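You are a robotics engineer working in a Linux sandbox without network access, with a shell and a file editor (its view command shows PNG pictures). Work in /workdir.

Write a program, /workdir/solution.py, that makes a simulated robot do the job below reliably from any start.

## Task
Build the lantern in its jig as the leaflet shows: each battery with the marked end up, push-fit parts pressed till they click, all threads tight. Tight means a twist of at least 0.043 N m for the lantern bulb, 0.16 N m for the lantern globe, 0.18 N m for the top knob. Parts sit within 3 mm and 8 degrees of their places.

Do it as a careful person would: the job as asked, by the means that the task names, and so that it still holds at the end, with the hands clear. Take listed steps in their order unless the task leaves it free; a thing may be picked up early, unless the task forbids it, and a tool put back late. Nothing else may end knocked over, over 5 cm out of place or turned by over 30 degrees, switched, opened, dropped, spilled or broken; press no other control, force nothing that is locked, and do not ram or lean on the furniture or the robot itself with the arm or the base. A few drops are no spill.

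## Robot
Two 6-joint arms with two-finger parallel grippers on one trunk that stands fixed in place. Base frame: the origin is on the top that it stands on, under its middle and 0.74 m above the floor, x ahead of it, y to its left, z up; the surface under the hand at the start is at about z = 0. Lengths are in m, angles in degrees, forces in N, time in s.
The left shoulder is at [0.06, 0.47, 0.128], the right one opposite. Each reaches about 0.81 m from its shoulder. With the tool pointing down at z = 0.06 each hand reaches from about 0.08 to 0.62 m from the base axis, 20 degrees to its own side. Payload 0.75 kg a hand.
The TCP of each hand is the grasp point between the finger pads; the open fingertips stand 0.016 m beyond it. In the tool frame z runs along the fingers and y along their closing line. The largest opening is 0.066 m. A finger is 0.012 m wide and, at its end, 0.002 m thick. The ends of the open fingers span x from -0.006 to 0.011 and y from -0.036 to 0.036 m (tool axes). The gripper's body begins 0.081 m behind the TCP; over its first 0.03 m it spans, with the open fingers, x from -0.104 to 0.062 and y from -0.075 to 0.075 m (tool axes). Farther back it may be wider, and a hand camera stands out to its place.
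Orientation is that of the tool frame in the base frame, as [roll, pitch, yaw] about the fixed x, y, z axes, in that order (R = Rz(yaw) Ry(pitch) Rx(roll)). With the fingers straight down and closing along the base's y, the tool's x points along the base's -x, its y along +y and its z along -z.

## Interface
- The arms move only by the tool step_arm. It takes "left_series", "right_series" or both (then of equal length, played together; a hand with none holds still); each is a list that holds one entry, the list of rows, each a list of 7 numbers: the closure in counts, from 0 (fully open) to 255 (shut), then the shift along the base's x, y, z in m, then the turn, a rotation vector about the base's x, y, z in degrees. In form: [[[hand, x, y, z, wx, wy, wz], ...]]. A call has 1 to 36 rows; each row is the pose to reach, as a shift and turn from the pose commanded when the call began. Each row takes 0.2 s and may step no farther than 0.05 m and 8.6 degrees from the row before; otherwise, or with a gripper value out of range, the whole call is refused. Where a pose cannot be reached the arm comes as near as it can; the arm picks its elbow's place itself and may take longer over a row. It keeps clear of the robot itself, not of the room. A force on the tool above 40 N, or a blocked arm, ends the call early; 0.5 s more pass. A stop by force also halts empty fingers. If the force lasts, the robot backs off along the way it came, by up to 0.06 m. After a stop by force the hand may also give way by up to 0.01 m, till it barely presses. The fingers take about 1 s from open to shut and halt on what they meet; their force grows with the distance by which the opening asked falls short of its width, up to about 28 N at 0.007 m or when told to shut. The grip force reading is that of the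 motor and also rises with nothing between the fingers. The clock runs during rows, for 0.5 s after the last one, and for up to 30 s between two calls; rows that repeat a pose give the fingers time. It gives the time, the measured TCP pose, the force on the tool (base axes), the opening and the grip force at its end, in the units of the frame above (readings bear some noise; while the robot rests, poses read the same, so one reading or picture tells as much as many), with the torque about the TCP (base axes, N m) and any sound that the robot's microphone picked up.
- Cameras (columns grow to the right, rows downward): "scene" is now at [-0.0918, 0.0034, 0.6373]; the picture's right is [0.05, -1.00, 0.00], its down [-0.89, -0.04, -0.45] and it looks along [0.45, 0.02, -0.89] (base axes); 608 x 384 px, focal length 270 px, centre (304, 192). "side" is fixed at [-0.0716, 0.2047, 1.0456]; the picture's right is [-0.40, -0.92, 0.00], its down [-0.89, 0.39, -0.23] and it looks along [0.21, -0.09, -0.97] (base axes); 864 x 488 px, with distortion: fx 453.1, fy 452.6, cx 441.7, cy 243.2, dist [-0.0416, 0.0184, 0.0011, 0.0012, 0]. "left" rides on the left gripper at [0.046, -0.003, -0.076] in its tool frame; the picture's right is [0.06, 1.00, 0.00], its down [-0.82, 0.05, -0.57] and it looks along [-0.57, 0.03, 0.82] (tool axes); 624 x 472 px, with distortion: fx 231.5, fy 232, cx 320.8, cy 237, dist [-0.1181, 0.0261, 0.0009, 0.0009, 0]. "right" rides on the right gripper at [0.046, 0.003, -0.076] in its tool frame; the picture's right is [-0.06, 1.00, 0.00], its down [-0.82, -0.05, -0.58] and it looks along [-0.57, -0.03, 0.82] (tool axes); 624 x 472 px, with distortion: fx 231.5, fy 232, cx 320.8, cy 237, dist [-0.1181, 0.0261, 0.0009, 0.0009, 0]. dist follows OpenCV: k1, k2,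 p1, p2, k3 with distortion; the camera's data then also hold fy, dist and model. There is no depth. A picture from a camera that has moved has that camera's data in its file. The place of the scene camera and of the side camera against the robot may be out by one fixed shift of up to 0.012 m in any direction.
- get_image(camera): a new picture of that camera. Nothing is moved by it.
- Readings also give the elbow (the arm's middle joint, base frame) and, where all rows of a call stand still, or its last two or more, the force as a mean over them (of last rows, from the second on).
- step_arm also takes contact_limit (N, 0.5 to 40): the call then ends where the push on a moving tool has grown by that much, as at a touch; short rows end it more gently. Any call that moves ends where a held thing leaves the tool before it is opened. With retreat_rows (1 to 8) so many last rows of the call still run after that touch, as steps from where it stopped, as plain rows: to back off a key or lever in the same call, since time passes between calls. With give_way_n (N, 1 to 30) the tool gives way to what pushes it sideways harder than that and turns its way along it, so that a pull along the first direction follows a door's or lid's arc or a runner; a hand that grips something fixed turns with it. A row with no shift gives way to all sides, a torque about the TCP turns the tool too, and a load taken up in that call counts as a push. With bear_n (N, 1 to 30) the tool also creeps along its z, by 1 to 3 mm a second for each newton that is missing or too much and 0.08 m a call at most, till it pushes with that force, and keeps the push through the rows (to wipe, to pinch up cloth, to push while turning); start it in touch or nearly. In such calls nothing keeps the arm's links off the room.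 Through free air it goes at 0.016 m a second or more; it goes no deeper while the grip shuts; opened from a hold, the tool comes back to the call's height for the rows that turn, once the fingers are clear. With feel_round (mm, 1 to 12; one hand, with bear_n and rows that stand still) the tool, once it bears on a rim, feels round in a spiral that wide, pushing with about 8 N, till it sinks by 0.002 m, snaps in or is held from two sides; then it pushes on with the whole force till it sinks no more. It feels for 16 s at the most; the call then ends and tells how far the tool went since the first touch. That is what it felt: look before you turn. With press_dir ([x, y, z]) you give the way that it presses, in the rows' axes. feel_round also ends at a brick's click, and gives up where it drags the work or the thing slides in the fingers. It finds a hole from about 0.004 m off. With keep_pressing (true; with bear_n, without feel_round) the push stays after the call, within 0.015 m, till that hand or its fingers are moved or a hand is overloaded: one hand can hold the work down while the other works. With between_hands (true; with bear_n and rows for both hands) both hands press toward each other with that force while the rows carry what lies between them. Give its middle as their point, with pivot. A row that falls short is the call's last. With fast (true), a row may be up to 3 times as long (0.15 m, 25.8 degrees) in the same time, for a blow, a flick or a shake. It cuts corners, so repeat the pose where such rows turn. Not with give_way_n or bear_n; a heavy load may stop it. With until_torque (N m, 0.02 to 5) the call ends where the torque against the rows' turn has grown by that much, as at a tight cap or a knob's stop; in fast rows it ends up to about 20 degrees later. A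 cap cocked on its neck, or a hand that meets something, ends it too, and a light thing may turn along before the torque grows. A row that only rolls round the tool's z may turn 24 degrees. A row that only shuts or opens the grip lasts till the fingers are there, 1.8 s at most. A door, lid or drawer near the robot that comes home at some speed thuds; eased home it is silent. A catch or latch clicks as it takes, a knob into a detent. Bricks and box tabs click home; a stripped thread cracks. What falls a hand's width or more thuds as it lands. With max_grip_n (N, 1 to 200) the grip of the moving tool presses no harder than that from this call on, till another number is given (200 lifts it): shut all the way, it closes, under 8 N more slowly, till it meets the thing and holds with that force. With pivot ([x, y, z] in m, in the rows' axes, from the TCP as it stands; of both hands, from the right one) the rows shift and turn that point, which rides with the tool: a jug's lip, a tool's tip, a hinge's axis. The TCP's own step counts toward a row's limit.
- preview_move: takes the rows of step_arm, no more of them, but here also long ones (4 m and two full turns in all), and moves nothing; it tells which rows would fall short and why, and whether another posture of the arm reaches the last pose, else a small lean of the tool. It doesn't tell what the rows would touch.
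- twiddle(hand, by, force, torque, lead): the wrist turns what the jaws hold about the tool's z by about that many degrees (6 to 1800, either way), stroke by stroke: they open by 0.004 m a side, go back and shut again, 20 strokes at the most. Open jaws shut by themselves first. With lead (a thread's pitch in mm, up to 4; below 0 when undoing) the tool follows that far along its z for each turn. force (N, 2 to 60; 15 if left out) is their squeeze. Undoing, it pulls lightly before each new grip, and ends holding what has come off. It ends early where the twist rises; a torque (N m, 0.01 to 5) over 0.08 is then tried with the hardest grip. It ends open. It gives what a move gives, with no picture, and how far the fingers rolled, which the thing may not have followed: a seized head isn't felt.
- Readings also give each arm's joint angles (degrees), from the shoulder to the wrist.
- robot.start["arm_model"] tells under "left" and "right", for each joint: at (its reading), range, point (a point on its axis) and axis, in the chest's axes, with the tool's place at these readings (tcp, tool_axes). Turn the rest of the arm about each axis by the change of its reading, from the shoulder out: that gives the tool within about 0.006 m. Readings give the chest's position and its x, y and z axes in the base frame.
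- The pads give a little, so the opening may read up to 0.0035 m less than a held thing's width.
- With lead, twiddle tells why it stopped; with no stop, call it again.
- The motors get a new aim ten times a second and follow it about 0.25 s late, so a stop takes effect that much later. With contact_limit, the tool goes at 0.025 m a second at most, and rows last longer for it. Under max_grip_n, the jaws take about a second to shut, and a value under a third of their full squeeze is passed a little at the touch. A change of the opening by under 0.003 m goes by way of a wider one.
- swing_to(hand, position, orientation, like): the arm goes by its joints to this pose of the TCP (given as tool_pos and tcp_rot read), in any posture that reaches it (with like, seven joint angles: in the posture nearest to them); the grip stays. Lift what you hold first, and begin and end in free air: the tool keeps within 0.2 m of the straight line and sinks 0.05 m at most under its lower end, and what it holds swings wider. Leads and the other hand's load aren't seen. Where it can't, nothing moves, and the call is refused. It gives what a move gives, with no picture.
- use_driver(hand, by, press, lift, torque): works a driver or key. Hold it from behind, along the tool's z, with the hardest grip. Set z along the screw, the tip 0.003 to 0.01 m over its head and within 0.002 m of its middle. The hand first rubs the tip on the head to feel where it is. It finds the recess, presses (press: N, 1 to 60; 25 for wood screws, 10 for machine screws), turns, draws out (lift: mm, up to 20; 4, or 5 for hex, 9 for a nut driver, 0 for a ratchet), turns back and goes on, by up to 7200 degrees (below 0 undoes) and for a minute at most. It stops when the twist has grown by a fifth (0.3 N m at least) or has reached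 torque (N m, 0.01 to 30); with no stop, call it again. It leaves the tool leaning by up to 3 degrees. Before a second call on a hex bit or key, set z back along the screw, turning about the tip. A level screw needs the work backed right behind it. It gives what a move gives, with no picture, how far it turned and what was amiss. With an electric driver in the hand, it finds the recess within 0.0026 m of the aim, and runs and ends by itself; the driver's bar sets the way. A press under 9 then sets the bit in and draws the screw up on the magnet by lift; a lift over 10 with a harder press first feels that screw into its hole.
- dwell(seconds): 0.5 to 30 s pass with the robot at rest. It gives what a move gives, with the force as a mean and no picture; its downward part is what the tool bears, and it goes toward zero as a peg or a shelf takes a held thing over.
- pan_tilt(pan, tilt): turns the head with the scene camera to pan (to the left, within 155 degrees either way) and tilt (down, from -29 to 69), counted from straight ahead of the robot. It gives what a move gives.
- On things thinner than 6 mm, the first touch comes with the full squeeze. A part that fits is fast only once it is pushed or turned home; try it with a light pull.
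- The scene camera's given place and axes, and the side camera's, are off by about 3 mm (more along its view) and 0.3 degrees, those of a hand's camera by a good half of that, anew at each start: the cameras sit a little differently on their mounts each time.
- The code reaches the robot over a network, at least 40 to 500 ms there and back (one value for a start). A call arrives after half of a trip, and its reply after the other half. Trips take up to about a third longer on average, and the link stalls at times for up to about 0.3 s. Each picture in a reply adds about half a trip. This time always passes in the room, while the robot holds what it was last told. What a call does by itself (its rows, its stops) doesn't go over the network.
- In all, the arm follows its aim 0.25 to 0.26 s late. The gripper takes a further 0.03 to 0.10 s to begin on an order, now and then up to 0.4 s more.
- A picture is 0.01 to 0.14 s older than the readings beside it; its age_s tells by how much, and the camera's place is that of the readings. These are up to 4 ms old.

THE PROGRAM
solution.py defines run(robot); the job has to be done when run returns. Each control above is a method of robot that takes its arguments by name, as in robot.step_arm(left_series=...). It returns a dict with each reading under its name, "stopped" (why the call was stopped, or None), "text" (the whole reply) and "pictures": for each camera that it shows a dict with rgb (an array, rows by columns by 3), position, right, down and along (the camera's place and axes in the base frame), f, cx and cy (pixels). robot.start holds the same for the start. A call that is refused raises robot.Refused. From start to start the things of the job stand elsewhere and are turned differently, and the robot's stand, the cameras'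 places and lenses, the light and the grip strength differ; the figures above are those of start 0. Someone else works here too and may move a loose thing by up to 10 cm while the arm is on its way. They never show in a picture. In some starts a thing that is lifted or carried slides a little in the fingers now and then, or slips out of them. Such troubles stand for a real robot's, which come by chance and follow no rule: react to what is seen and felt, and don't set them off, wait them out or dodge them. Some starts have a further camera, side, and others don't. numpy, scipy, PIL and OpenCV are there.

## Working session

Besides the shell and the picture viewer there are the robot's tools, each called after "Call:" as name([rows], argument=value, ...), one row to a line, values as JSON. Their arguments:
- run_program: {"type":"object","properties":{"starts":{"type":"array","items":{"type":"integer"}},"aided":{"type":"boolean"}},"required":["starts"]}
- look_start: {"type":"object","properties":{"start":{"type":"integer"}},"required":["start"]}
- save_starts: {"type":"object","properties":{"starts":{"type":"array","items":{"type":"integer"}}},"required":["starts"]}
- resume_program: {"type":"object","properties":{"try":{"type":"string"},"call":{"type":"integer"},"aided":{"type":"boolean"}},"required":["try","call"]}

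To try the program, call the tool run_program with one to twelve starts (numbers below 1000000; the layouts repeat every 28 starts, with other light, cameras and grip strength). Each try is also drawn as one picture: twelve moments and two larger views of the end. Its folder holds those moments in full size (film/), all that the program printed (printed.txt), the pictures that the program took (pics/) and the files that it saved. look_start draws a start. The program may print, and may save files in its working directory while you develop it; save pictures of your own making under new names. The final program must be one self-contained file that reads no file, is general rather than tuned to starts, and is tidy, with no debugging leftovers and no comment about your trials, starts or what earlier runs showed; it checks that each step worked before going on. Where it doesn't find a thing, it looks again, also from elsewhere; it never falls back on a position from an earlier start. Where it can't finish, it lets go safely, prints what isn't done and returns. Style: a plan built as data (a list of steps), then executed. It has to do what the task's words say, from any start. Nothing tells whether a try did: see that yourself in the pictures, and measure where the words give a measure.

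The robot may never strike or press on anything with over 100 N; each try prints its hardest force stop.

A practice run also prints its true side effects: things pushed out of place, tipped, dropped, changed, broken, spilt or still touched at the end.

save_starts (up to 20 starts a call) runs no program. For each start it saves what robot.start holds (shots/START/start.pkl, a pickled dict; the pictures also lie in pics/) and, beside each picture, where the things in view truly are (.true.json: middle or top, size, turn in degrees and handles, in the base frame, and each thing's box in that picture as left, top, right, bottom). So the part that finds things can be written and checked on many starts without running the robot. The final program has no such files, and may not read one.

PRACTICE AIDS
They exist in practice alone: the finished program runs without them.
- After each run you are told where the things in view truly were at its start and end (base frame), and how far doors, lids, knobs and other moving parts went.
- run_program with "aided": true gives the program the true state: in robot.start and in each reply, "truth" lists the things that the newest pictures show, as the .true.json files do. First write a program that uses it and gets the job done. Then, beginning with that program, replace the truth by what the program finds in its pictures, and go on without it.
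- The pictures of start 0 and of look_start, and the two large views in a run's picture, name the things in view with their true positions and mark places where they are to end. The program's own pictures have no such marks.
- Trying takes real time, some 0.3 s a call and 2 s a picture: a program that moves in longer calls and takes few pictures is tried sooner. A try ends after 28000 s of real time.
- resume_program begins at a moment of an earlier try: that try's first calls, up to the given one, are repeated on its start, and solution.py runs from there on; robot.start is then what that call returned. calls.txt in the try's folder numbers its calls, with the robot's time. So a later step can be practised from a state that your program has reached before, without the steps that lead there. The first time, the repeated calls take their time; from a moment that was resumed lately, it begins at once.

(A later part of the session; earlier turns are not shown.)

```bash
cd /workdir && cat src/f_arm.py src/g_room.py
```

```text
# ---------------------------------------------------------------- the arms

UPPER, FORE, HAND, BEND = 0.30585, 0.3, 0.1998, 0.1959
JOINT_LOW = np.radians([-172, -100, 22, -170, 8, -171])
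JOINT_HIGH = np.radians([172, 67, 172, 170, 118, 171])
FRICTION, FRICTION_PER_REACH = np.radians([0.13, 0.1, 0.46, 0.13, 0.19, 0.15]), np.radians([0, 2.25, 0, 0, 0, 0])
FULL_OPENING = 0.066
DOWN = np.diag([-1.0, 1.0, -1.0])


class Trouble(Exception):
    """Something did not work out."""


def tool_down(yaw=0.0, lean=0.0, roll=0.0):
    """Fingers down, the hand's camera looking toward yaw; lean swings the fingers that way too."""
    return about(Z, yaw) @ about(Y, -lean) @ about(X, roll) @ DOWN


def spin(axis, angles):
    out = np.zeros(np.shape(angles) + (3, 3))
    a, b = (axis + 1) % 3, (axis + 2) % 3
    out[..., axis, axis] = 1
    out[..., a, a] = out[..., b, b] = np.cos(angles)
    out[..., b, a], out[..., a, b] = np.sin(angles), -np.sin(angles)
    return out


class Linkage:
    """The geometry of one arm. Joint angles are in radians, without the dummy third joint."""

    def __init__(self, start, name):
        model = start['arm_model'][name]
        self.shoulder = np.round(start['chest position'], 3) + model['point'][1]
        self.sense = np.sign(model['axis'][0][2])

    def chain(self, q):
        """Elbow, wrist, tool pose and forearm rotation, for one posture or an array of them."""
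        waist = spin(2, self.sense * q[..., 0])
        elbow = self.shoulder + UPPER * (waist @ spin(1, q[..., 1] + BEND))[..., 2]
        fore = waist @ spin(1, q[..., 1] + q[..., 2]) @ spin(2, self.sense * q[..., 3])
        wrist = elbow + FORE * fore[..., 2]
        tool = np.zeros(q.shape[:-1] + (4, 4))
        tool[..., :3, :3] = fore @ spin(1, q[..., 4]) @ spin(2, self.sense * q[..., 5])
        tool[..., :3, 3], tool[..., 3, 3] = wrist + HAND * tool[..., :3, 2], 1
        return elbow, wrist, tool, fore

    def tool(self, q):
        return self.chain(q)[2]

    def joints(self, tool, near=None):
        """The posture for a tool pose, or None if it is too far away."""
        x, y, z = tool[:3, 3] - HAND * tool[:3, 2] - self.shoulder
        reach = np.linalg.norm([x, y, z])
        if not 0.1 < reach < UPPER + FORE - 1e-4:
            return None
        fold = np.arccos((reach ** 2 - UPPER ** 2 - FORE ** 2) / (2 * UPPER * FORE))
        lift = np.arctan2(np.hypot(x, y), z) - np.arctan2(FORE * np.sin(fold), UPPER + FORE * np.cos(fold))
        waist = np.arctan2(y, x)
        rot = (spin(2, waist) @ spin(1, lift + fold)).T @ tool[:3, :3]
        q = np.array([waist, lift - BEND, fold + BEND, np.arctan2(rot[1, 2], rot[0, 2]),
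                      np.arccos(np.clip(rot[2, 2], -1, 1)), np.arctan2(rot[2, 1], -rot[2, 0])])
        q[[0, 3, 5]] *= self.sense
        if near is not None:
            q[5] = near[5] + wrap(q[5] - near[5], 2 * np.pi)
        return q


class Arm:
    """One arm: its calibration, what it reads, and moves that make up for the joints' friction.

    error holds the six joint offsets, the wrist's sag and the step from the camera's given mount to its real one.
    """

    def __init__(self, robot, name):
        self.robot, self.name = robot, name
        self.link = Linkage(robot.start, name)
        self.error = np.r_[np.zeros(6), np.radians(0.3), np.zeros(6)]
        self.held, self.in_hand, self.closure, self.heard = None, None, 0, set()
        self.read(robot.start)
        self.mount = inverse(self.link.tool(self.q)) @ View(robot.start['pictures'][name]).where
        self.command, self.trust = self.q.copy(), 0.0

    def read(self, reply):
        rot = Rotation.from_euler('xyz', reply[self.name + '_tcp_rot'], degrees=True).as_matrix()
        angles = np.radians(np.delete(reply[self.name + '_joint angles'], 2))
        exact = self.link.joints(pose(reply[self.name + '_tool_pos'], rot), angles)
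        self.q = angles if exact is None or np.abs(exact - angles).max() > 0.05 else exact
        self.width = reply[self.name + '_grip_width']
        self.force = np.array(reply.get(self.name + '_mean force', reply[self.name + '_ft_force']))
        self.twist = reply[self.name + '_moment'][2]
        self.heard |= {sound for sound in ('snap', 'pop') if re.search('heard:.*' + sound, reply['text'])}
        self.reply = reply

    def offsets(self, q, error):
        _, _, tool, fore = self.link.chain(q)
        weight = np.cross(tool[:3, 2], -Z) * error[6]
        return error[:6] + np.r_[0, 0, 0, self.link.sense * fore[:, 2] @ weight, fore[:, 1] @ weight, 0]

    def tool_at(self, q, error=None):
        return self.link.tool(q + self.offsets(q, self.error if error is None else error))

    def camera_at(self, q, error=None):
        error = self.error if error is None else error
        return nudged(self.tool_at(q, error) @ self.mount, error[7:])

    @property
    def tool(self):
        return self.tool_at(self.q)

    def posture(self, tool, near=None, margin=0.0):
        """The joint readings at which the real tool has this pose, or None beyond the joints' range."""
        real = self.link.joints(tool, near)
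        if real is None:
            return None
        q = real - self.offsets(real, self.error)
        low, high = JOINT_LOW + margin, JOINT_HIGH - margin
        if near is not None:
            low, high = np.minimum(low, near - 0.02), np.maximum(high, near + 0.02)
        return q if np.all((q > low) & (q < high)) else None

    def rows(self, commands, closure):
        origin = self.link.tool(self.command)
        return [[closure, *(t[:3, 3] - origin[:3, 3]), *np.degrees(turn_of(t[:3, :3] @ origin[:3, :3].T))]
                for t in self.link.tool(np.array(commands))]

    def friction(self, q):
        """By how much each joint's command has to lead for the joint to move."""
        return FRICTION + FRICTION_PER_REACH * np.linalg.norm((self.link.chain(q)[1] - self.link.shoulder)[:2])

    def send(self, commands, **options):
        """Plays joint commands, one a row; a stop on the way is a trouble."""
        rows = [[float(v) for v in row] for row in self.rows(commands, self.closure)]
        try:
            self.read(self.robot.step_arm(**{self.name + '_series': [rows]}, **options))
        except self.robot.Refused as reason:
            raise Trouble(f'the {self.name} arm refused a move: {reason}')
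        self.command = np.array(commands[-1])
        if 'commanded pose is now' in self.reply['text'] or 'out of reach' in self.reply['text']:
            self.forget_command()
            if 'bear_n' not in options or 'left the tool' in self.reply['text']:
                raise Trouble(f"the {self.name} arm was stopped: {self.reply['stopped'] or 'out of reach'}")

    def forget_command(self):
        self.command, self.trust = self.q.copy(), 0.0

    def follow(self, postures, pace=1.0, free=True):
        """Runs through postures on straight lines in joint space; in free air it learns from the miss."""
        def lead(before, goal, at):
            return np.sign(goal - before) * (np.abs(goal - before) > np.radians(0.05)) * self.friction(at)

        start, commands = self.q, [self.command]
        aims = [goal + lead(before, goal, goal) for before, goal in zip([start] + list(postures), postures)]
        if free and np.abs(postures[0] - start).max() > 0.01:
            aims.insert(0, start + lead(start, postures[0], start))
        for aim in aims:
            tools = self.link.tool(np.linspace(commands[-1], aim, 11))
            steps = np.array([gap(a, b) for a, b in zip(tools, tools[1:])]) * 10
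            size = max(np.linalg.norm(steps[:, :3], axis=1).max() / 0.046, np.linalg.norm(steps[:, 3:], axis=1).max() / 0.14)
            commands += list(np.linspace(commands[-1], aim, int(size / pace) + 2)[1:])
        commands += [aims[-1]] * int(np.abs(commands[-1] - commands[-2]).max() > 0.04)
        for i in range(1, len(commands), 30):
            self.send(commands[i:i + 30])
        if free:
            self.trust *= np.exp(-np.abs(self.q - start).max() / 0.5)
            moved = np.abs(postures[-1] - ([start] + list(postures))[-2]) > np.radians(0.05)
            self.command = self.command - moved * (postures[-1] - self.q) / (1.2 + self.trust)
            self.trust = min(self.trust + 1, 2.0)

    def straight(self, tool, pace=1.0, free=True):
        """Moves the tool on a straight line."""
        start = self.tool
        way = gap(start, tool)
        count = int(max(np.linalg.norm(way[:3]) / 0.04, np.linalg.norm(way[3:]) / 0.14)) + 1
        postures = [self.posture(nudged(start, way * (i + 1) / count), self.q) for i in range(count)]
        if any(q is None for q in postures):
            raise Trouble(f'the {self.name} arm cannot reach there')
        self.follow(postures, pace, free)

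    def miss(self, tool, tip=(0, 0, 0)):
        """How far a point that rides with the tool is from where it would be at that pose (base axes)."""
        return apply(tool, tip) - apply(self.tool, tip)

    def settle(self, tool, tip=(0, 0, 0), across=0.7 * MM, height=1.0 * MM, degrees=0.7, tries=6):
        """Nudges the joints till the tip is at its place; tells whether it got there."""
        for attempt in range(tries + 1):
            miss = self.miss(tool, tip)
            lean = np.degrees(np.linalg.norm(gap(self.tool, tool)[3:]))
            if np.linalg.norm(miss[:2]) < across and abs(miss[2]) < height and lean < degrees:
                return True
            if attempt < tries:
                self.straight(tool)
        return False

    def aim_fingers(self, width):
        """Sets the opening that the next move asks for; a width of 0 squeezes."""
        self.closure = float(np.clip(255 * (1 - width / FULL_OPENING), 0, 255))

    def grip(self, width, **options):
        """Lets the joints rest and opens or shuts the fingers."""
        self.aim_fingers(width)
        self.send([self.q], **options)

    def holds(self, kind):
        return abs(self.width / MM + 1 - PARTS[kind].width) < 3.5

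    def bear(self, newtons, **options):
        """Lets the robot's own control push straight down."""
        self.send([self.command] * 6, bear_n=newtons, press_dir=[0, 0, -1], **options)
        self.forget_command()

# ---------------------------------------------------------------- keeping clear

FINGER = np.array([(x, side * radius, z, radius) for side in (-1, 1) for z, radius, xs in (
    (13.5, 2.5, (-2, 3, 8)), (8, 3, (-2, 3, 8)), (1, 4.5, (-2, 3, 8)), (-8, 6.5, (-2, 8)), (-19, 9, (-2, 9)),
    (-33, 12, (-2, 11)), (-50, 16, (0, 14)), (-70, 20, (0, 14))) for x in xs]) * MM
PALM = np.array([(46, 0, -80, 16)] + [(x, y, -96, 16) for x in np.linspace(-89, 47, 8) for y in np.linspace(-60, 60, 7)]
                + [(x, y, -135, 36) for x in (-75, -25, 25) for y in (-42, 0, 42)]) * MM
FINGER_BALLS = len(FINGER)


def hand_balls(width):
    """Balls (x, y, z, radius; tool frame) that cover the fingers, the gripper's body and its camera."""
    return np.vstack([FINGER + np.sign(FINGER) * (0, width / 2, 0, 0), PALM])


def arm_balls(link, postures, hand):
    """Centres (postures by balls by 3) and radii of balls that cover the hand and the arm's links."""
    elbow, wrist, tool, _ = link.chain(postures)
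    on_hand = np.einsum('nij,mj->nmi', tool[:, :3, :3], hand[:, :3]) + tool[:, None, :3, 3]
    fore = wrist[:, None] + (elbow - wrist)[:, None] * np.linspace(0, 1, 9)[:, None]
    upper = elbow[:, None] + (link.shoulder - elbow)[:, None] * np.linspace(0.15, 0.6, 4)[:, None]
    radii = np.r_[hand[:, 3], np.linspace(0.04, 0.055, 9), np.full(4, 0.05)]
    return np.concatenate([on_hand, fore, upper], axis=1), radii


def distance_to(body, points):
    """Signed distances of points from a body's prisms, holes left aside."""
    local = apply(inverse(body.where), points)
    best = np.full(local.shape[:-1], np.inf)
    for solid in body.solids:
        if solid.z1 - solid.z0 < 1 * MM:
            continue
        off = local[..., :2] - solid.outline.at
        if solid.outline.round:
            across = np.linalg.norm(off, axis=-1) - solid.outline.size
        else:
            off = np.abs(off) - solid.outline.size
            across = np.linalg.norm(np.maximum(off, 0), axis=-1) + np.minimum(off.max(axis=-1), 0)
        along = np.maximum(solid.z0 - local[..., 2], local[..., 2] - solid.z1)
        outside = np.hypot(np.maximum(across, 0), np.maximum(along, 0))
        best = np.minimum(best, outside + np.minimum(np.maximum(across, along), 0))
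    return best


def top_of(body):
    """The height of a body's highest point, at most."""
    lean = np.hypot(*body.where[2, :2])
    return max(apply(body.where, (*solid.outline.at, z))[2] + lean * np.linalg.norm(solid.outline.size)
               for solid in body.solids for z in (solid.z0, solid.z1))


def load_balls(body):
    """Balls that cover a body, in the frame in which it is placed."""
    balls = []
    for solid in body.solids:
        half = np.r_[np.ones(2) * solid.outline.size, (solid.z1 - solid.z0) / 2]
        radius = np.clip(half.min(), 6 * MM, 17 * MM)
        spans = [np.linspace(-1, 1, int(np.ceil(h / radius * 1.2)) if h > radius else 1) * max(h - radius, 0) for h in half]
        grid = np.stack(np.meshgrid(*spans), -1).reshape(-1, 3) + np.r_[solid.outline.at, (solid.z0 + solid.z1) / 2]
        balls.append(np.c_[apply(body.where, grid), np.full(len(grid), radius)])
    return np.vstack(balls)


def clearance(centres, radii, bodies):
    """For each posture, the least gap between its balls and some bodies, up to 0.04 m."""
    least = np.full(len(centres), 0.04)
    for body in bodies:
        middle, size = body.ball
        posture, ball = np.nonzero(np.linalg.norm(centres - middle, axis=-1) - radii < size + least[:, None])
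        if len(ball):
            np.minimum.at(least, posture, distance_to(body, centres[posture, ball]) - radii[ball])
    return least
```

```bash
cd /workdir && cat src/h_cell.py src/i_find.py
```

```text
# ---------------------------------------------------------------- the robot at its table

class Thing(Body):
    """A part or a fixture, with what is known of its place."""

    def __init__(self, kind, where):
        super().__init__(list(SHAPES[kind]), where)
        self.kind, self.fitted, self.failures = kind, False, Counter()


class Cell:
    """Both arms, the cameras and the things on the table; unsure holds the spaces in which anything may stand."""

    def __init__(self, robot):
        self.robot = robot
        self.left, self.right = Arm(robot, 'left'), Arm(robot, 'right')
        self.arms = [self.left, self.right]
        self.things, self.unsure = [], []
        self.fixtures = [Body([rod(52, 0, 75, 'black'), rod(30, 0, 500, 'black'),
                               rod(40, 250, 700, 'black', at=(-60, 0))], pose())]
        self.fixtures += [Body([rod(108, 0, 25, 'black'), rod(72, 0, 150, 'black')], upright(*arm.link.shoulder[:2]))
                          for arm in self.arms]

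    def other(self, arm):
        return self.right if arm is self.left else self.left

    def all(self, kind):
        return [t for t in self.things if t.kind == kind]

    def obstacles(self, *but):
        """The fixtures, and the things that no hand holds."""
        return self.fixtures + [t for t in self.things if t not in (*but, self.left.held, self.right.held)]

    def lantern(self):
        """The base and what has been fitted to it."""
        return self.all('base') + [t for t in self.things if t.fitted]

    def balls(self, arm, postures, width=None, load=True):
        hand = hand_balls(arm.width if width is None else width)
        if arm.held and load:
            hand = np.vstack([hand, load_balls(Body(arm.held.solids, arm.in_hand))])
        postures = np.atleast_2d(postures)
        return arm_balls(arm.link, postures + arm.offsets(postures[-1], arm.error), hand)

    def room(self, arm, postures, width=None, spare=(), grasping=False):
        """The gap that the arm leaves to anything in each of these postures.

        When grasping, the load, the other arm and the gap between fingers and table don't count,
        and all but the fingers have to keep farther off.
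        """
        centres, radii = self.balls(arm, postures, width, not grasping)
        wary = radii + 8 * MM * grasping * (np.arange(len(radii)) >= FINGER_BALLS)
        least = clearance(centres, wary, self.unsure + self.obstacles(*spare))
        least = np.minimum(least, (centres[..., 2] - radii)[:, FINGER_BALLS * grasping:].min(axis=1))
        if not grasping:
            others, sizes = self.balls(self.other(arm), self.other(arm).q)
            apart = np.linalg.norm(centres[:, None, ::8] - others[0, ::8, None], axis=-1).min(axis=(1, 2))
            for i in np.flatnonzero(apart < 0.25):
                least[i] = min(least[i], (cdist(centres[i], others[0]) - radii[:, None] - sizes).min())
        return least

    def waypoints(self, arm, goal):
        """Postures above the arm and above its goal, and drawn-in ones between the two."""
        found = [arm.posture(shifted(arm.tool_at(q), Z * up), q) for q in (arm.q, goal) for up in (0.03, 0.07, 0.12, 0.2)]
        wrists = ((0.5, 0.32), (0.44, 0.39), (0.4, 0.26), (0.34, 0.42), (0.28, 0.34), (0.54, 0.25))
        for share, (radius, height), aside in product((0, 0.5, 1), wrists, (0, -25, 25)):
            q = arm.q + share * (goal - arm.q)
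            wrist = arm.link.shoulder + about(Z, aside) @ spin(2, arm.link.sense * q[0]) @ (radius, 0, height)
            rot = about(Z, aside) @ arm.link.tool(q)[:3, :3]
            for rot in [rot] + [swing(rot[:, 2], -Z) @ rot] * bool(rot[2, 2] > -0.9):
                found.append(arm.posture(pose(wrist + HAND * rot[:, 2], rot), q))
        return [q for q in found if q is not None]

    def way(self, arm, goal, wanted=0.025):
        """A short series of postures that leads to the goal with room to spare."""
        nodes = np.array([arm.q, goal] + self.waypoints(arm, goal))
        ends, end_rooms = arm.link.tool(nodes[:2])[:, :3, 3], self.room(arm, nodes[:2])

        def shortfall(postures):
            eased = np.minimum(0.9 * end_rooms, end_rooms - MM) + 0.2 * cdist(arm.link.tool(postures)[:, :3, 3], ends)
            return np.maximum(np.minimum(eased.min(axis=1), wanted) - self.room(arm, postures), 0)

        nodes = nodes[shortfall(nodes) < 5 * MM]
        effort = nodes * (1, 1, 1, 0.3, 0.5, 0.2)
        costs, checked = cdist(effort, effort) + 0.1, set()
        while True:
            total, before = shortest_path(costs, indices=0, return_predecessors=True)
            if not np.isfinite(total[1]):
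                raise Trouble(f'the {arm.name} arm finds no free way')
            path = [1]
            while path[0]:
                path.insert(0, before[path[0]])
            unchecked = set(zip(path, path[1:])) - checked
            if not unchecked:
                return list(nodes[path[1:]])
            for a, b in unchecked:
                count = int((np.abs(nodes[b] - nodes[a]) / (0.03, 0.03, 0.03, 0.08, 0.06, 0.15)).max()) + 3
                short = shortfall(np.linspace(nodes[a], nodes[b], count)).max() / MM
                costs[a, b] += np.inf if short > 15 else (short / 5) ** 2
            checked |= unchecked

    def travel(self, arm, goal):
        """Takes the arm to a posture on a way that keeps clear of everything."""
        if goal is None:
            raise Trouble(f'the {arm.name} arm cannot reach there')
        arm.follow(self.way(arm, goal))

    def reach_any(self, arm, tools):
        """Travels to the first of these tool poses that has room; tells whether there was one."""
        for tool in tools:
            goal = arm.posture(tool, margin=0.05)
            if goal is not None and self.room(arm, [goal])[0] > 0.03:
                self.travel(arm, goal)
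                return True
        return False

    def park(self, arm):
        """Takes an arm out of the way, to its own side."""
        outward = 10 * np.sign(arm.link.shoulder[1])
        at = arm.link.shoulder * (1, 1, 0) + about(Z, outward) @ (0.3, 0, 0.26)
        goal = arm.posture(pose(at, tool_down(outward)))
        if np.abs(goal - arm.q).max() > 0.15:
            self.travel(arm, goal)

    def picture(self, camera, arms):
        """A new picture, in which these arms may be in the way."""
        view = View(self.robot.get_image(camera=camera)['pictures'][camera])
        for arm in arms:
            centres, radii = self.balls(arm, arm.q)
            view.robot_balls += zip(centres[0], radii + 5 * MM)
        return view

    def look(self, arm):
        """A new picture from a hand's camera, placed by the arm's calibration."""
        view = self.picture(arm.name, [self.other(arm)])
        exact = arm.link.joints(view.where @ inverse(arm.mount), arm.q)
        arm.q = view.q = arm.q if exact is None else exact
        view.arm, view.where, view.doubt = arm, arm.camera_at(arm.q), spread(0.5, 0.2)
        view.hands, view.last_row = [Body(finger_shape(arm.width), arm.tool)], 0.55 * view.size[1]
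        return view


class Calibration:
    """Finds the arms' errors and the base's place from pictures of the base taken in many postures."""

    def __init__(self, cell, base):
        self.cell, self.base, self.first_guess, self.records = cell, base, base.where, []
        arm = np.r_[np.radians([1, 1, 1, 3, 3, 3, 0.15]), np.full(3, 1.5 * MM), np.radians([0.2] * 3)]
        self.scale = np.r_[arm, arm, 15 * MM, 15 * MM, 0.7 * MM, np.radians([0.05, 0.05, 3])]
        self.expected = np.r_[cell.left.error, cell.right.error, np.zeros(6)]
        self.state, self.cov = self.expected.copy(), np.diag(self.scale ** 2)

    def predict(self, arm, q, state):
        """The base's pose in a hand camera's frame."""
        error = state[:13] if arm is self.cell.left else state[13:26]
        return inverse(arm.camera_at(q, error)) @ nudged(self.first_guess, state[26:])

    def slopes(self, arm, q):
        here = self.predict(arm, q, self.state)
        out = np.zeros((6, len(self.state)))
        for i in np.r_[np.arange(13) + 13 * (arm is self.cell.right), 26:32]:
            out[:, i] = gap(here, self.predict(arm, q, self.state + 1e-6 * np.eye(len(self.state))[i])) / 1e-6
        return here, out

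    def add(self, view):
        """Takes in one picture; tells whether the base was recognised in it."""
        _, slopes = self.slopes(view.arm, view.q)
        prior = slopes @ self.cov @ slopes.T + spread(0.3, 0.15)
        unsure = np.sqrt(np.trace(prior[:3, :3])) * view.focal[0] / np.linalg.norm(view.eye - self.base.where[:3, 3])
        start = swung_to_match(view, self.base, min(8 + 3 * unsure, 60))
        fit = Fit(self.base, [view.exact()], prior, start=start, reaches=(9, 6, 4, 2.5, 2))
        if fit.count < 60 or fit.agreement < 0.55:
            return False
        lhs, rhs = fit.sightings[0].equations(fit.where)
        damping = np.linalg.inv(np.eye(6) + lhs @ spread(0.2, 0.08))
        self.records.append((view.arm, view.q, inverse(view.where) @ fit.where, damping @ lhs, damping @ rhs))
        self.solve()
        return True

    def solve(self):
        for _ in range(2):
            lhs, rhs = np.diag(self.scale ** -2), (self.state - self.expected) / self.scale ** 2
            self.misfits = []
            for arm, q, seen, h, g in self.records:
                here, slopes = self.slopes(arm, q)
                miss = gap(seen, here)
                self.misfits.append(np.sqrt(miss @ h @ miss / 6))
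                weight = 1 if seen is self.records[-1][2] and not _ else 1 / (1 + (self.misfits[-1] / 4) ** 2)
                lhs += weight * slopes.T @ h @ slopes
                rhs += weight * slopes.T @ (h @ miss + g)
            self.cov = np.linalg.inv(lhs)
            self.state -= self.cov @ rhs
        self.cell.left.error, self.cell.right.error = self.state[:13].copy(), self.state[13:26].copy()
        self.base.where = nudged(self.first_guess, self.state[26:])



# ---------------------------------------------------------------- finding things on the table

PITCH = 3 * MM
TABLE = np.stack(np.meshgrid(np.arange(-0.11, 0.68, PITCH), np.arange(-0.4, 0.62, PITCH), indexing='ij'), -1)
GROUND = np.dstack([TABLE, np.zeros(TABLE.shape[:2])])
LEVELS = np.array([1, 10, 20, 32, 46, 60, 74, 88]) * MM
# A colour, how far its tint and its brightness may stray, and its traits: dark, pale, yellow, red, blue, green.
HUES = (('table', 0.03, 0.3, (0, 0, 0, 0, 0, 0)), ('white', 0.055, 0.35, (0, 1, 0, 0, 0, 0)),
        ('slate', 0.07, 0.25, (0.8, 0.2, 0, 0, 0, 0)), ('black', 0.09, 0.35, (1, 0, 0, 0, 0, 0)),
        ('yellow', 0.17, 0.5, (0, 0, 1, 0, 0, 0)), ('cream', 0.09, 0.25, (0, 0.5, 0.7, 0, 0, 0)),
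        ('red', 0.25, 0.4, (0, 0, 0, 1.3, 0, 0)), ('orange', 0.2, 0.4, (0, 0, 0, 1.3, 0, 0)),
        ('blue', 0.2, 0.4, (0, 0, 0, 0, 1, 0)), ('green', 0.1, 0.3, (0.2, 0, 0, 0, 0, 1)))


def tones_of(rgb):
    """Two tints and the brightness, on a logarithmic scale."""
    return np.log(np.float32(rgb) + 20) @ np.float32([[1, 0, 0.33], [-1, -1, 0.33], [0, 1, 0.33]])


def traits_of(tones):
    odds = []
    for name, tint, brightness, _ in HUES:
        off = (tones - tones_of(PALETTE[COLOUR_ID[name]])) / np.float32([tint, tint, brightness])
        odds.append((1 + np.einsum('...i,...i', off, off) / 8) ** -5.5 / (tint * brightness))
    odds = np.stack(odds, -1)
    return odds @ np.float32([hue[3] for hue in HUES]) / odds.sum(axis=-1, keepdims=True)


LOOKS = traits_of(tones_of(PALETTE))
LOOKS[-2:] = (0.2, 0.6, 0, 0, 0, 0), (0.1, 0.15, 0, 0, 0, 0)


def uncovered(view, bodies):
    """For every fourth pixel, whether it looks at the table past the robot and past these bodies."""
    pixels, rays = view.lattice(4)
    covered = (rays[:, 2] > -0.35) | (pixels[:, 1] > view.last_row)
    covered[~covered] = np.isfinite(nearest_hit(view.hands + bodies, view.eye, rays[~covered])[0])
    for centre, radius in view.robot_balls:
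        covered |= meet_ball(view.eye, rays, centre, radius)
    return cv2.dilate(np.uint8(covered).reshape(pixels[-1, ::-1] // 4 + 1), np.ones((3, 3))) == 0


def trait_picture(view, known):
    """The traits of every pixel, once the table's local colour has been evened out."""
    if view.traits is None:
        tones, usable = tones_of(view.smooth), uncovered(view, known)
        small, usable = tones[::4, ::4], usable | (usable.sum() < 300)
        table = np.median(small[usable & (small[..., 2] >= np.percentile(small[usable][:, 2], 35))], axis=0)
        for leeway in (0.07, 0.04, 0.03):
            weight = usable * np.exp(-0.5 * (((small - table) / (leeway, leeway, 0.2)) ** 2).sum(axis=-1))
            sums = cv2.GaussianBlur(np.dstack([(small - table) * weight[..., None], weight]), (0, 0), 11)
            table = table + sums[..., :3] / (sums[..., 3:] + 0.003)
        table = cv2.resize(np.float32(table), tuple(map(int, view.size)))
        view.traits = traits_of(tones - table + tones_of(PALETTE[COLOUR_ID['table']]))
    return view.traits


def likeness(body, views, others):
    """How well the colours where a body would show match it (0 to 1), and the number of pixels compared."""
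    seen, expected = [np.zeros((0, 6))], [np.zeros((0, 6))]
    for view in views:
        pixels, rays = view.lattice(2)
        depth, colour = nearest_hit([body], view.eye, rays)
        shown = np.flatnonzero(np.isfinite(depth) & (pixels[:, 1] < view.last_row))
        shown = shown[nearest_hit(view.hands + others, view.eye, rays[shown])[0] > depth[shown]]
        seen.append(trait_picture(view, others)[pixels[shown, 1], pixels[shown, 0]])
        expected.append(LOOKS[colour[shown]])
    seen, expected = np.vstack(seen), np.vstack(expected)
    energy = (expected ** 2).sum() + 1e-6
    return (seen * expected).sum() / np.sqrt(energy * ((seen ** 2).sum() + 0.05 * energy)), 4 * len(seen)


class Chart:
    """The traits seen at several levels over the table, pooled from some views; known bodies are left out."""

    def __init__(self, views, known):
        self.known = known
        self.sums = np.zeros((len(LEVELS),) + TABLE.shape[:2] + (6,), np.float32)
        self.weights = np.full((len(LEVELS),) + TABLE.shape[:2], 0.01, np.float32)
        for view in views:
            self.add(view)

    def add(self, view):
        usable = np.float32(uncovered(view, self.known))
        halves = [np.ascontiguousarray(half) for half in np.split(trait_picture(view, self.known), 2, axis=-1)]
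        ground = apply(inverse(view.where), GROUND[::2, ::2])
        for i, level in enumerate(LEVELS):
            local = ground + level * view.where[2, :3]
            sharpness = (view.eye[2] - level) ** 2 / np.maximum((local ** 2).sum(axis=-1), 0.04) ** 2 / 10
            coarse = np.float32(np.dstack([view.image_of(local), sharpness * (local[..., 2] > 0.05)]))
            fine = cv2.warpAffine(coarse, 2 * np.eye(2, 3), TABLE.shape[1::-1], borderMode=cv2.BORDER_REPLICATE)
            pixels = np.ascontiguousarray(fine[..., :2])
            weight = cv2.remap(usable, pixels / 4, None, cv2.INTER_NEAREST) * fine[..., 2]
            self.sums[i] += weight[..., None] * np.dstack([cv2.remap(half, pixels, None, cv2.INTER_LINEAR) for half in halves])
            self.weights[i] += weight

    @staticmethod
    def patterns(body):
        """For a few levels, the traits expected at the cells round a body, and last the mask of those cells."""
        middle, size = body.ball
        half = int((np.linalg.norm(middle[:2]) + size) / PITCH) + 4
        cells = np.moveaxis(np.mgrid[-half:half + 1, -half:half + 1], 0, -1).reshape(-1, 2) * PITCH
        eyes = [about(Z, 60 * i) @ about(Y, 25 * (i < 6)) @ Z * 0.35 for i in range(7)]
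        highest, patterns = np.abs(LEVELS - top_of(body)).argmin(), {}
        for i in {0, highest // 2, highest}:
            points = np.c_[cells, np.full(len(cells), LEVELS[i])]
            close = distance_to(body, points) < 10 * MM
            expected = np.mean([LOOKS[nearest_hit([body], eye, unit(points[close] - eye))[1]] for eye in eyes], axis=0)
            pattern = np.zeros((len(cells), 7), np.float32)
            pattern[close] = np.c_[expected, np.ones(close.sum())]
            patterns[i] = pattern.T.reshape(7, 2 * half + 1, -1)
        return patterns

    def matches(self, body, yaws, count):
        """The best places for a body that rests at the origin, each as (score, shift and turn)."""
        patterns, scores = self.patterns(body), []
        energy = sum((pattern[:6] ** 2).sum() for pattern in patterns.values())
        traits = {i: np.moveaxis(self.sums[i] / self.weights[i][..., None], -1, 0).copy() for i in patterns}
        for yaw in yaws:
            sums = np.zeros((7,) + TABLE.shape[:2], np.float32)
            for i, pattern in patterns.items():
                side = pattern.shape[1]
                spun = cv2.getRotationMatrix2D((side // 2, side // 2), yaw, 1)
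                for total, seen, expected in zip(sums, [*traits[i], (traits[i] ** 2).sum(axis=0)], pattern):
                    if expected.max() > 0.05:
                        expected = cv2.warpAffine(expected, spun, (side, side))
                        total += cv2.filter2D(seen, -1, expected, borderType=cv2.BORDER_CONSTANT)
            scores.append(sums[:6].sum(axis=0) / np.sqrt(energy * (sums[6] + 0.05 * energy)))
        scores, found = np.array(scores), []
        for _ in range(count):
            k, row, column = np.unravel_index(scores.argmax(), scores.shape)
            found.append((scores[k, row, column], upright(*TABLE[row, column], yaws[k])))
            alike = np.abs(wrap(np.array(yaws) - yaws[k])) < 60
            scores[alike[:, None, None] & (np.linalg.norm(TABLE - TABLE[row, column], axis=-1) < 0.02)] = -1
        return found
```

```bash
cd /workdir && cat src/i_scout.py src/j_route.py
```

```text
# Things are sought in rounds, so that those already found cannot pass for others.
ROUNDS = (('cover', 'hood', 'disc', 'rack', 'stand'), ('leaflet',), ('globe', 'battery', 'gasket', 'washer', 'knob'),
          ('button', 'bulb', 'tube', 'cone', 'bar', 'handle'))
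NEARLY_SYMMETRIC = {'cover': 90, 'hood': 90, 'rack': 180}
# Tool poses to calibrate in: the place from the base's foot; yaw from the arm's heading, lean and roll.
CALIBRATION = {
    'left': [(-0.05, -0.05, 0.19, 0, 0, 0), (0, 0.2, 0.24, -45, 45, 25), (-0.1, 0.05, 0.19, 45, 45, 0),
             (0.1, 0.2, 0.24, 0, 25, -25), (-0.1, 0, 0.19, 90, 45, 0), (-0.2, 0.15, 0.24, 0, 45, 25),
             (0, 0.1, 0.19, 0, 45, 0), (-0.1, 0.2, 0.24, 0, 45, -25)],
    'right': [(-0.05, -0.1, 0.24, 0, 25, 25), (-0.1, -0.1, 0.19, -45, 45, 0), (0.05, -0.25, 0.24, 45, 45, 0),
              (-0.05, -0.2, 0.24, 45, 45, -25), (0, -0.15, 0.24, -90, -25, 25), (-0.05, -0.05, 0.19, 0, 45, 0),
              (0.05, -0.25, 0.24, 0, 45, 25), (-0.15, -0.2, 0.24, 45, 25, -25)]}
ANY_PART = Body([slab((340, 650), 0, 125, 'table', at=(300, 0))], pose())


def with_contents(thing):
    return [thing] + [Thing(part, thing.where @ at) for part, at in CONTENTS.get(thing.kind, [])]


def best_views(body, views, others):
    """The few views that show most of a body."""
    def nearness(view):
        local = apply(inverse(view.where), body.ball[0])
        pixel = view.image_of(local)
        return (local[2] > 0.03 and view.inside(pixel, 10) and pixel[1] < view.last_row) / np.linalg.norm(local)

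    near = [view for view in sorted(views, key=nearness, reverse=True)[:7] if nearness(view)]
    return sorted(near, key=lambda view: -nearness(view) * len(Edges(view, body, others)) ** 2)[:3]


class Scout:
    """Finds the things and keeps track of where they are."""

    def __init__(self, cell):
        self.cell, self.missing, self.looks = cell, [], 0

    def begin(self, kinds):
        """Finds the base, calibrates both arms on it, and maps these kinds of things."""
        cell = self.cell
        cell.unsure = [ANY_PART, self.backdrop(0.49)]
        base = self.find_base()
        cell.things.append(base)
        cell.unsure = [ANY_PART, self.backdrop(base.where[0, 3] + 0.2)]
        views = self.calibrate(base)
        next_bench = [slab((270, 250), 0, 60, 'table', at=(380, -690)), slab((60, 220), 0, 280, 'white', at=(590, -760))]
        cell.fixtures.append(Body(next_bench, pose(Y * base.where[1, 3])))
        views += self.look_around(Chart(views, cell.obstacles()), 12)
        self.missing = [Thing(kind, base.where) for kind in kinds]
        self.search(list(self.missing), views, rounds=4, upright_only=True)
        if not cell.all('leaflet'):
            cell.fixtures.append(cell.unsure[1])
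        cell.unsure = []

    @staticmethod
    def backdrop(x):
        return Body([slab((20, 700), 0, 300, 'white')], pose((x, -0.1, 0), about(Y, 20)))

    def find_base(self):
        for pan, tilt in ((None, None), (10, 60), (30, 50), (-15, 50)):
            if pan is not None:
                for arm in self.cell.arms:
                    self.cell.park(arm)
                self.cell.robot.pan_tilt(pan=pan, tilt=tilt)
            view = self.cell.picture('scene', self.cell.arms)
            for _, spot in Chart([view], self.cell.fixtures[1:]).matches(Thing('base', pose()), range(-40, 41, 10), 3):
                fit = Fit(Thing('base', spot), [view], spread((8, 8, 6), (0.5, 0.5, 6)), reaches=(5, 4, 2.5, 2))
                if fit.count > 100 and fit.agreement > 0.75:
                    foot = view.eye + (fit.where[:3, 3] - view.eye) * view.eye[2] / (view.eye - fit.where[:3, 3])[2]
                    return Thing('base', upright(*foot[:2], heading(fit.where[:3, 0])))
        raise Trouble('the base is nowhere to be seen')

    def calibrate(self, base):
        cell, calibration, views = self.cell, Calibration(self.cell, base), []
        for arm in cell.arms:
            cell.park(cell.other(arm))
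            outward, taken = unit((base.where[:3, 3] - arm.link.shoulder) * (1, 1, 0)), 0
            for *offset, yaw, lean, roll in CALIBRATION[arm.name]:
                rot = tool_down(heading(outward) + yaw, lean, roll)
                tools = [pose(base.where[:3, 3] + offset - back * outward + up * Z, rot)
                         for back in (0, 0.04, 0.08, 0.12, 0.16) for up in (0, 0.02, 0.04, 0.07)]
                if cell.reach_any(arm, tools):
                    views.append(cell.look(arm))
                    taken += calibration.add(views[-1])
            if taken < 3:
                raise Trouble(f"the {arm.name} hand's camera does not recognise the base")
        for view in views:
            view.where = view.arm.camera_at(view.q)
        return views

    def look_at(self, point):
        """A view of a point of the table, from another side each time; None if no arm gets there."""
        cell = self.cell
        for arm in sorted(cell.arms, key=lambda arm: np.linalg.norm(point - arm.link.shoulder)):
            tools, outward = [], heading(point - arm.link.shoulder)
            for aside, lean, height in product(np.roll((0, 50, -50, 100, -100), -(self.looks % 3)), (0, 15, 30, 45), (0.27, 0.33)):
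                eye = point + about(Z, outward + aside) @ (-height * np.tan(np.radians(lean + 13)), 0, height)
                rot = tool_down(outward + aside, lean)
                tools.append(pose(eye - rot @ arm.mount[:3, 3], rot))
            if any(arm.posture(tool, margin=0.05) is not None for tool in tools):
                cell.park(cell.other(arm))
                if cell.reach_any(arm, tools):
                    return cell.look(arm)
        return None

    def look_around(self, chart, count, near=None, radius=0.1):
        """New views of the places that the chart knows least, above all round a point."""
        reach = np.min([np.linalg.norm(TABLE - arm.link.shoulder[:2], axis=-1) for arm in self.cell.arms], axis=0)
        wanted = np.float32((reach < 0.68) & (TABLE[..., 0] > -0.05) & (TABLE[..., 0] < 0.62) & (TABLE[..., 1] < 0.57))
        for body in chart.known:
            wanted *= distance_to(body, GROUND) > 0.01
        if near is not None:
            wanted *= np.exp(-0.5 * (np.linalg.norm(TABLE - near[:2], axis=-1) / radius) ** 2)
        views = []
        for _ in range(count):
            blind = cv2.GaussianBlur(wanted / (1 + (chart.weights[0] / 0.6) ** 2), (0, 0), 0.04 / PITCH) * (wanted > 0)
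            if near is None and views and blind.max() < 0.3:
                break
            point = GROUND[np.unravel_index(blind.argmax(), blind.shape)]
            wanted *= np.linalg.norm(GROUND - point, axis=-1) > 0.07
            view = self.look_at(point)
            if view:
                views.append(view)
                chart.add(view)
        return views

    def best_pose(self, kind, chart, views, upright_only):
        """The pose at which the views show a thing of this kind most clearly, or None."""
        known, spots = self.cell.obstacles(), []
        for rest, period in rests_of(kind)[:1 if upright_only else None]:
            yaws = range(-6, 7, 3) if kind == 'leaflet' else range(0, NEARLY_SYMMETRIC.get(kind, period) or 1, 10)
            spots += [(score, spot @ rest) for score, spot in chart.matches(Thing(kind, rest), yaws, 6) if score > 0.45]
        best, found = 0, None
        for score, where in sorted(spots, key=lambda spot: -spot[0]):
            body = group(with_contents(Thing(kind, where)))
            if score + 1 < best or any(distance_to(other, body.ball[0]) < 0 for other in known):
                continue
            chosen = best_views(body, views, known)
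            fit = Fit(body, chosen, level_spread(where, (3, 3, 0.5), (0.3, 0.3, 5)), known, reaches=(5, 3, 2))
            clarity = fit.agreement * min(fit.count / 25, 1)
            if clarity > (0.3 if kind in ('rack', 'leaflet') else 0.45 if kind in ('cone', 'bar') else 0.6) and score + clarity > best:
                best, found = score + clarity, (fit.where, chosen)
        if found is None:
            return None
        twins = [found[0] @ pose(rot=about(Z, angle)) for angle in range(0, 360, NEARLY_SYMMETRIC.get(kind, 360))]
        return max(twins, key=lambda where: likeness(group(with_contents(Thing(kind, where))), found[1], known))

    def search(self, things, views, rounds, near=None, upright_only=False):
        """Puts missing things back on the map, with more views while any of them is not found."""
        cell = self.cell
        for attempt in range(rounds):
            for kinds in ROUNDS:
                wanted = [thing for thing in things if thing.kind in kinds and thing in self.missing]
                chart = Chart(views, cell.obstacles()) if wanted else None
                for thing in wanted:
                    where = self.best_pose(thing.kind, chart, views, upright_only)
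                    if where is not None:
                        thing.where = where
                        self.missing.remove(thing)
                        cell.things += with_contents(thing)
            if attempt == rounds - 1 or not any(thing in self.missing for thing in things):
                return
            self.looks += 1
            views = views + self.look_around(Chart(views, cell.obstacles()), 2 + attempt, near, 0.07 * (1 + attempt))

    def lose(self, thing):
        self.cell.things.remove(thing)
        self.missing.append(thing)

    def find_again(self, things, near, views=(), rounds=6):
        """Looks for missing things, first round a point."""
        self.cell.unsure = [ANY_PART]
        try:
            views = list(views) + self.look_around(Chart(views, self.cell.obstacles()), 2, near, 0.06)
            self.search(things, views, rounds, near)
        finally:
            self.cell.unsure = []

    def displaced(self, view):
        """The loose parts that a view should show, but doesn't."""
        gone = []
        for thing in self.cell.obstacles():
            if isinstance(thing, Thing) and thing.kind in PARTS and not thing.fitted and thing.kind != 'bar':
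                match, pixels = likeness(thing, [view], self.cell.obstacles(thing))
                gone += [thing] * bool(pixels > 300 and match < 0.3)
        return gone


# ---------------------------------------------------------------- choosing hands, holds and stops

LEANS = (0, 15, 30, 45, 52, 60, -15, -38, -45)
PAD = np.array([3, 0, 10]) * MM
TIP_CORNERS = np.array([(x, y, 16.3) for x in (-3.5, 10) for y in (-1, 1)]) * MM

Hold = namedtuple('Hold', 'in_hand lean cost')
Grasp = namedtuple('Grasp', 'arm number hold source target last cost')


def opening_for(kind, play):
    return min((PARTS[kind].width + 2 * play) * MM, FULL_OPENING)


def holds_of(kind):
    """The ways to hold a part: from either end, straight or leaning about the fingers' closing line."""
    part, holds = PARTS[kind], []
    ends = [(pose(), part.tips)] + [(pose(Z * part.top * MM, OVER), part.under)] * bool(part.under)
    for (end, tips), yaw, lean in product(ends, part.yaws, LEANS):
        rot, (cos, sin) = tool_down(yaw, lean), np.abs(about(Z, lean)[:2, 0])
        pad = PAD * (lean != 0 or kind not in THREADS, 1, 1)
        tool = pose(Z * (tips + 6 * cos + 6.5 * sin) * MM - rot @ pad, rot)
        holds.append(Hold(inverse(end @ tool), lean, abs(lean) / 60 + 0.1 * (lean < 0)))
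        short = 6.3 * sin + 7 * cos + 1.2 - (part.lying or np.inf)
        if short > 0 and not -30 < lean < 50:
            tool = shifted(tool, -X * np.sign(lean) * short * MM)
            holds.append(Hold(inverse(end @ tool), lean, holds[-1].cost + 0.3))
    return holds


class Place:
    """A pose in which a part can rest.

    entry: how far above it (mm) the part begins to slide in; clear: how far above it the part is free;
    leans: those allowed there; cost: of stopping there on the way.
    """

    def __init__(self, where, entry=0.0, clear=0.0, leans=LEANS, cost=0.0):
        self.where, self.entry, self.clear, self.leans, self.cost = where, entry, max(entry, clear), leans, cost

    def posed(self, where):
        return Place(where, self.entry, self.clear)


class Router:
    """Finds the cheapest series of grasps that takes a thing to a place, if need be by way of stops."""

    def __init__(self, cell, thing):
        self.cell, self.thing, self.part = cell, thing, PARTS[thing.kind]
        self.holds = holds_of(thing.kind)

    def access(self, arm, place, hold, opening):
        """The risk of this hold at this place, and the equivalent pose of the part for which it is least."""
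        heights = np.array([0, 5, 15, 35, max(60, place.clear + 25)])
        choices = []
        for angle in range(0, 360, self.part.period or 15):
            where = place.where @ pose(rot=about(Z, angle))
            tool = where @ inverse(hold.in_hand)
            if tool[2, 2] > -0.45 or abs(tool[2, 1]) > 0.3:
                continue
            if apply(tool, TIP_CORNERS * (1, opening / MM / 2, 1))[:, 2].min() < 0.8 * MM:
                continue
            low, high = (arm.posture(shifted(tool, Z * h * MM), margin=0.06) for h in heights[[0, -1]])
            if low is not None and high is not None:
                strain = 0.03 * low[5] ** 2 + 0.1 * low[3] ** 2 + 0.4 * (low[4] < 0.4) + 0.4 * (high[2] < 0.6)
                choices.append((strain, angle, where, tool))
        best = np.inf, None
        for strain, _, where, tool in sorted(choices):
            risk = strain
            for height in heights:
                if risk >= best[0]:
                    break
                q = arm.posture(shifted(tool, Z * height * MM))
                room = -1 if q is None else self.cell.room(arm, [q], opening, [self.thing], grasping=True)[0] / MM
                risk += np.inf if room < 0.3 else 1.5 * max(0, 1 - room / min(7 + height / 4, 17)) ** 2
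            if risk < best[0]:
                best = risk, where
        return best

    def table(self, place, play=6):
        """Cost and pose for every arm and hold that works at a place."""
        found = {}
        for arm, (number, hold) in product(self.cell.arms, enumerate(self.holds)):
            if hold.lean in place.leans:
                risk, where = self.access(arm, place, hold, opening_for(self.thing.kind, play))
                if where is not None:
                    found[arm, number] = risk + (hold.cost + self.thing.failures[arm, number] + 1) / 2, where
        return found

    def free_spots(self):
        """The roomiest spots of the table: between the arms, and before the left one."""
        grid = np.mgrid[0.1:0.44:0.01, -0.16:0.4:0.01].reshape(2, -1).T
        bodies = self.cell.obstacles(self.thing)
        room = np.min([distance_to(body, np.c_[grid, np.full(len(grid), z)]) - z / 4
                       for body in bodies for z in (0.002, 0.08)], axis=0) - self.thing.ball[1]
        far = np.array([np.linalg.norm(grid - arm.link.shoulder[:2], axis=1) for arm in self.cell.arms])
        spots = []
        for reach in (far.max(axis=0), far.max(axis=0), far.max(axis=0) - 0.04, far.max(axis=0) - 0.08, far[0], far[0]):
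            score = np.minimum(room, 0.04) - np.maximum(reach - 0.54, 0) - 0.02 * reach
            for spot in spots:
                score[np.linalg.norm(grid - spot, axis=1) < 0.04] = -1
            if room[score.argmax()] > 0.006:
                spots.append(grid[score.argmax()])
        return spots

    def stops(self):
        kind, part, stops = self.thing.kind, self.part, []
        for spot in self.free_spots():
            if kind != 'bar':
                stops.append(Place(upright(*spot), cost=1.5 * (kind in ('bulb', 'handle'))))
            if kind == 'handle':
                stops += [Place(upright(*spot, yaw), cost=1.5) for yaw in (45, 90, 135)]
            if kind == 'battery':
                stops.append(Place(pose((*spot, part.top * MM), OVER)))
            if part.lying:
                lying = pose((-part.top / 2 * MM, 0, part.lying * MM), ON_SIDE)
                stops += [Place(upright(*spot, yaw) @ lying, cost=0.5) for yaw in range(0, 360, 45)]
        for rack in self.cell.all('rack'):
            for x, y in {'bar': BAR_HOLES, 'bulb': [BULB_HOLE]}.get(kind, []):
                where = rack.where @ pose((x * MM, y * MM, 6 * MM))
                if all(np.linalg.norm((t.where - where)[:2, 3]) > 0.015 for t in self.cell.things if t is not rack):
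                    stops.append(Place(where, 14))
        return stops

    def source(self, goal):
        where = self.thing.where
        if np.linalg.norm((where - goal.where)[:2, 3]) < 0.01:
            return Place(where, clear=max(goal.clear - (where - goal.where)[2, 3] / MM, 0))
        return Place(where, 14 * (where[2, 2] > 0.9 and where[2, 3] > 3 * MM))

    def first_grasp(self, goal):
        """The grasp with which the best route begins."""
        source = self.source(goal)
        places, tables = [source, goal], [self.table(source), self.table(goal, 2.5)]
        if not all(tables):
            raise Trouble(f'no hand can get at the {self.thing.kind} or its place')

        def leg(a, b):
            return min([(tables[a][key][0] + tables[b][key][0] + places[b].cost, order, key)
                        for order, key in enumerate(tables[a]) if key in tables[b]], default=(np.inf, 0, None))

        if leg(0, 1)[0] > 1.2 + sum(min(cost for cost, _ in table.values()) for table in tables):
            places += self.stops()
            tables += [self.table(place) for place in places[2:]]
        costs = np.array([[leg(a, b)[0] for b in range(len(places))] for a in range(len(places))])
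        to_go = shortest_path(costs.T, indices=1)
        then = 1 + int(np.argmin((costs[0] + to_go)[1:]))
        cost, _, key = leg(0, then)
        if not np.isfinite(cost + to_go[then]):
            raise Trouble(f'there is no way to bring the {self.thing.kind} to its place')
        ends = [places[i].posed(tables[i][key][1]) for i in (0, then)]
        return Grasp(*key, self.holds[key[1]], *ends, then == 1, cost + to_go[then])
```

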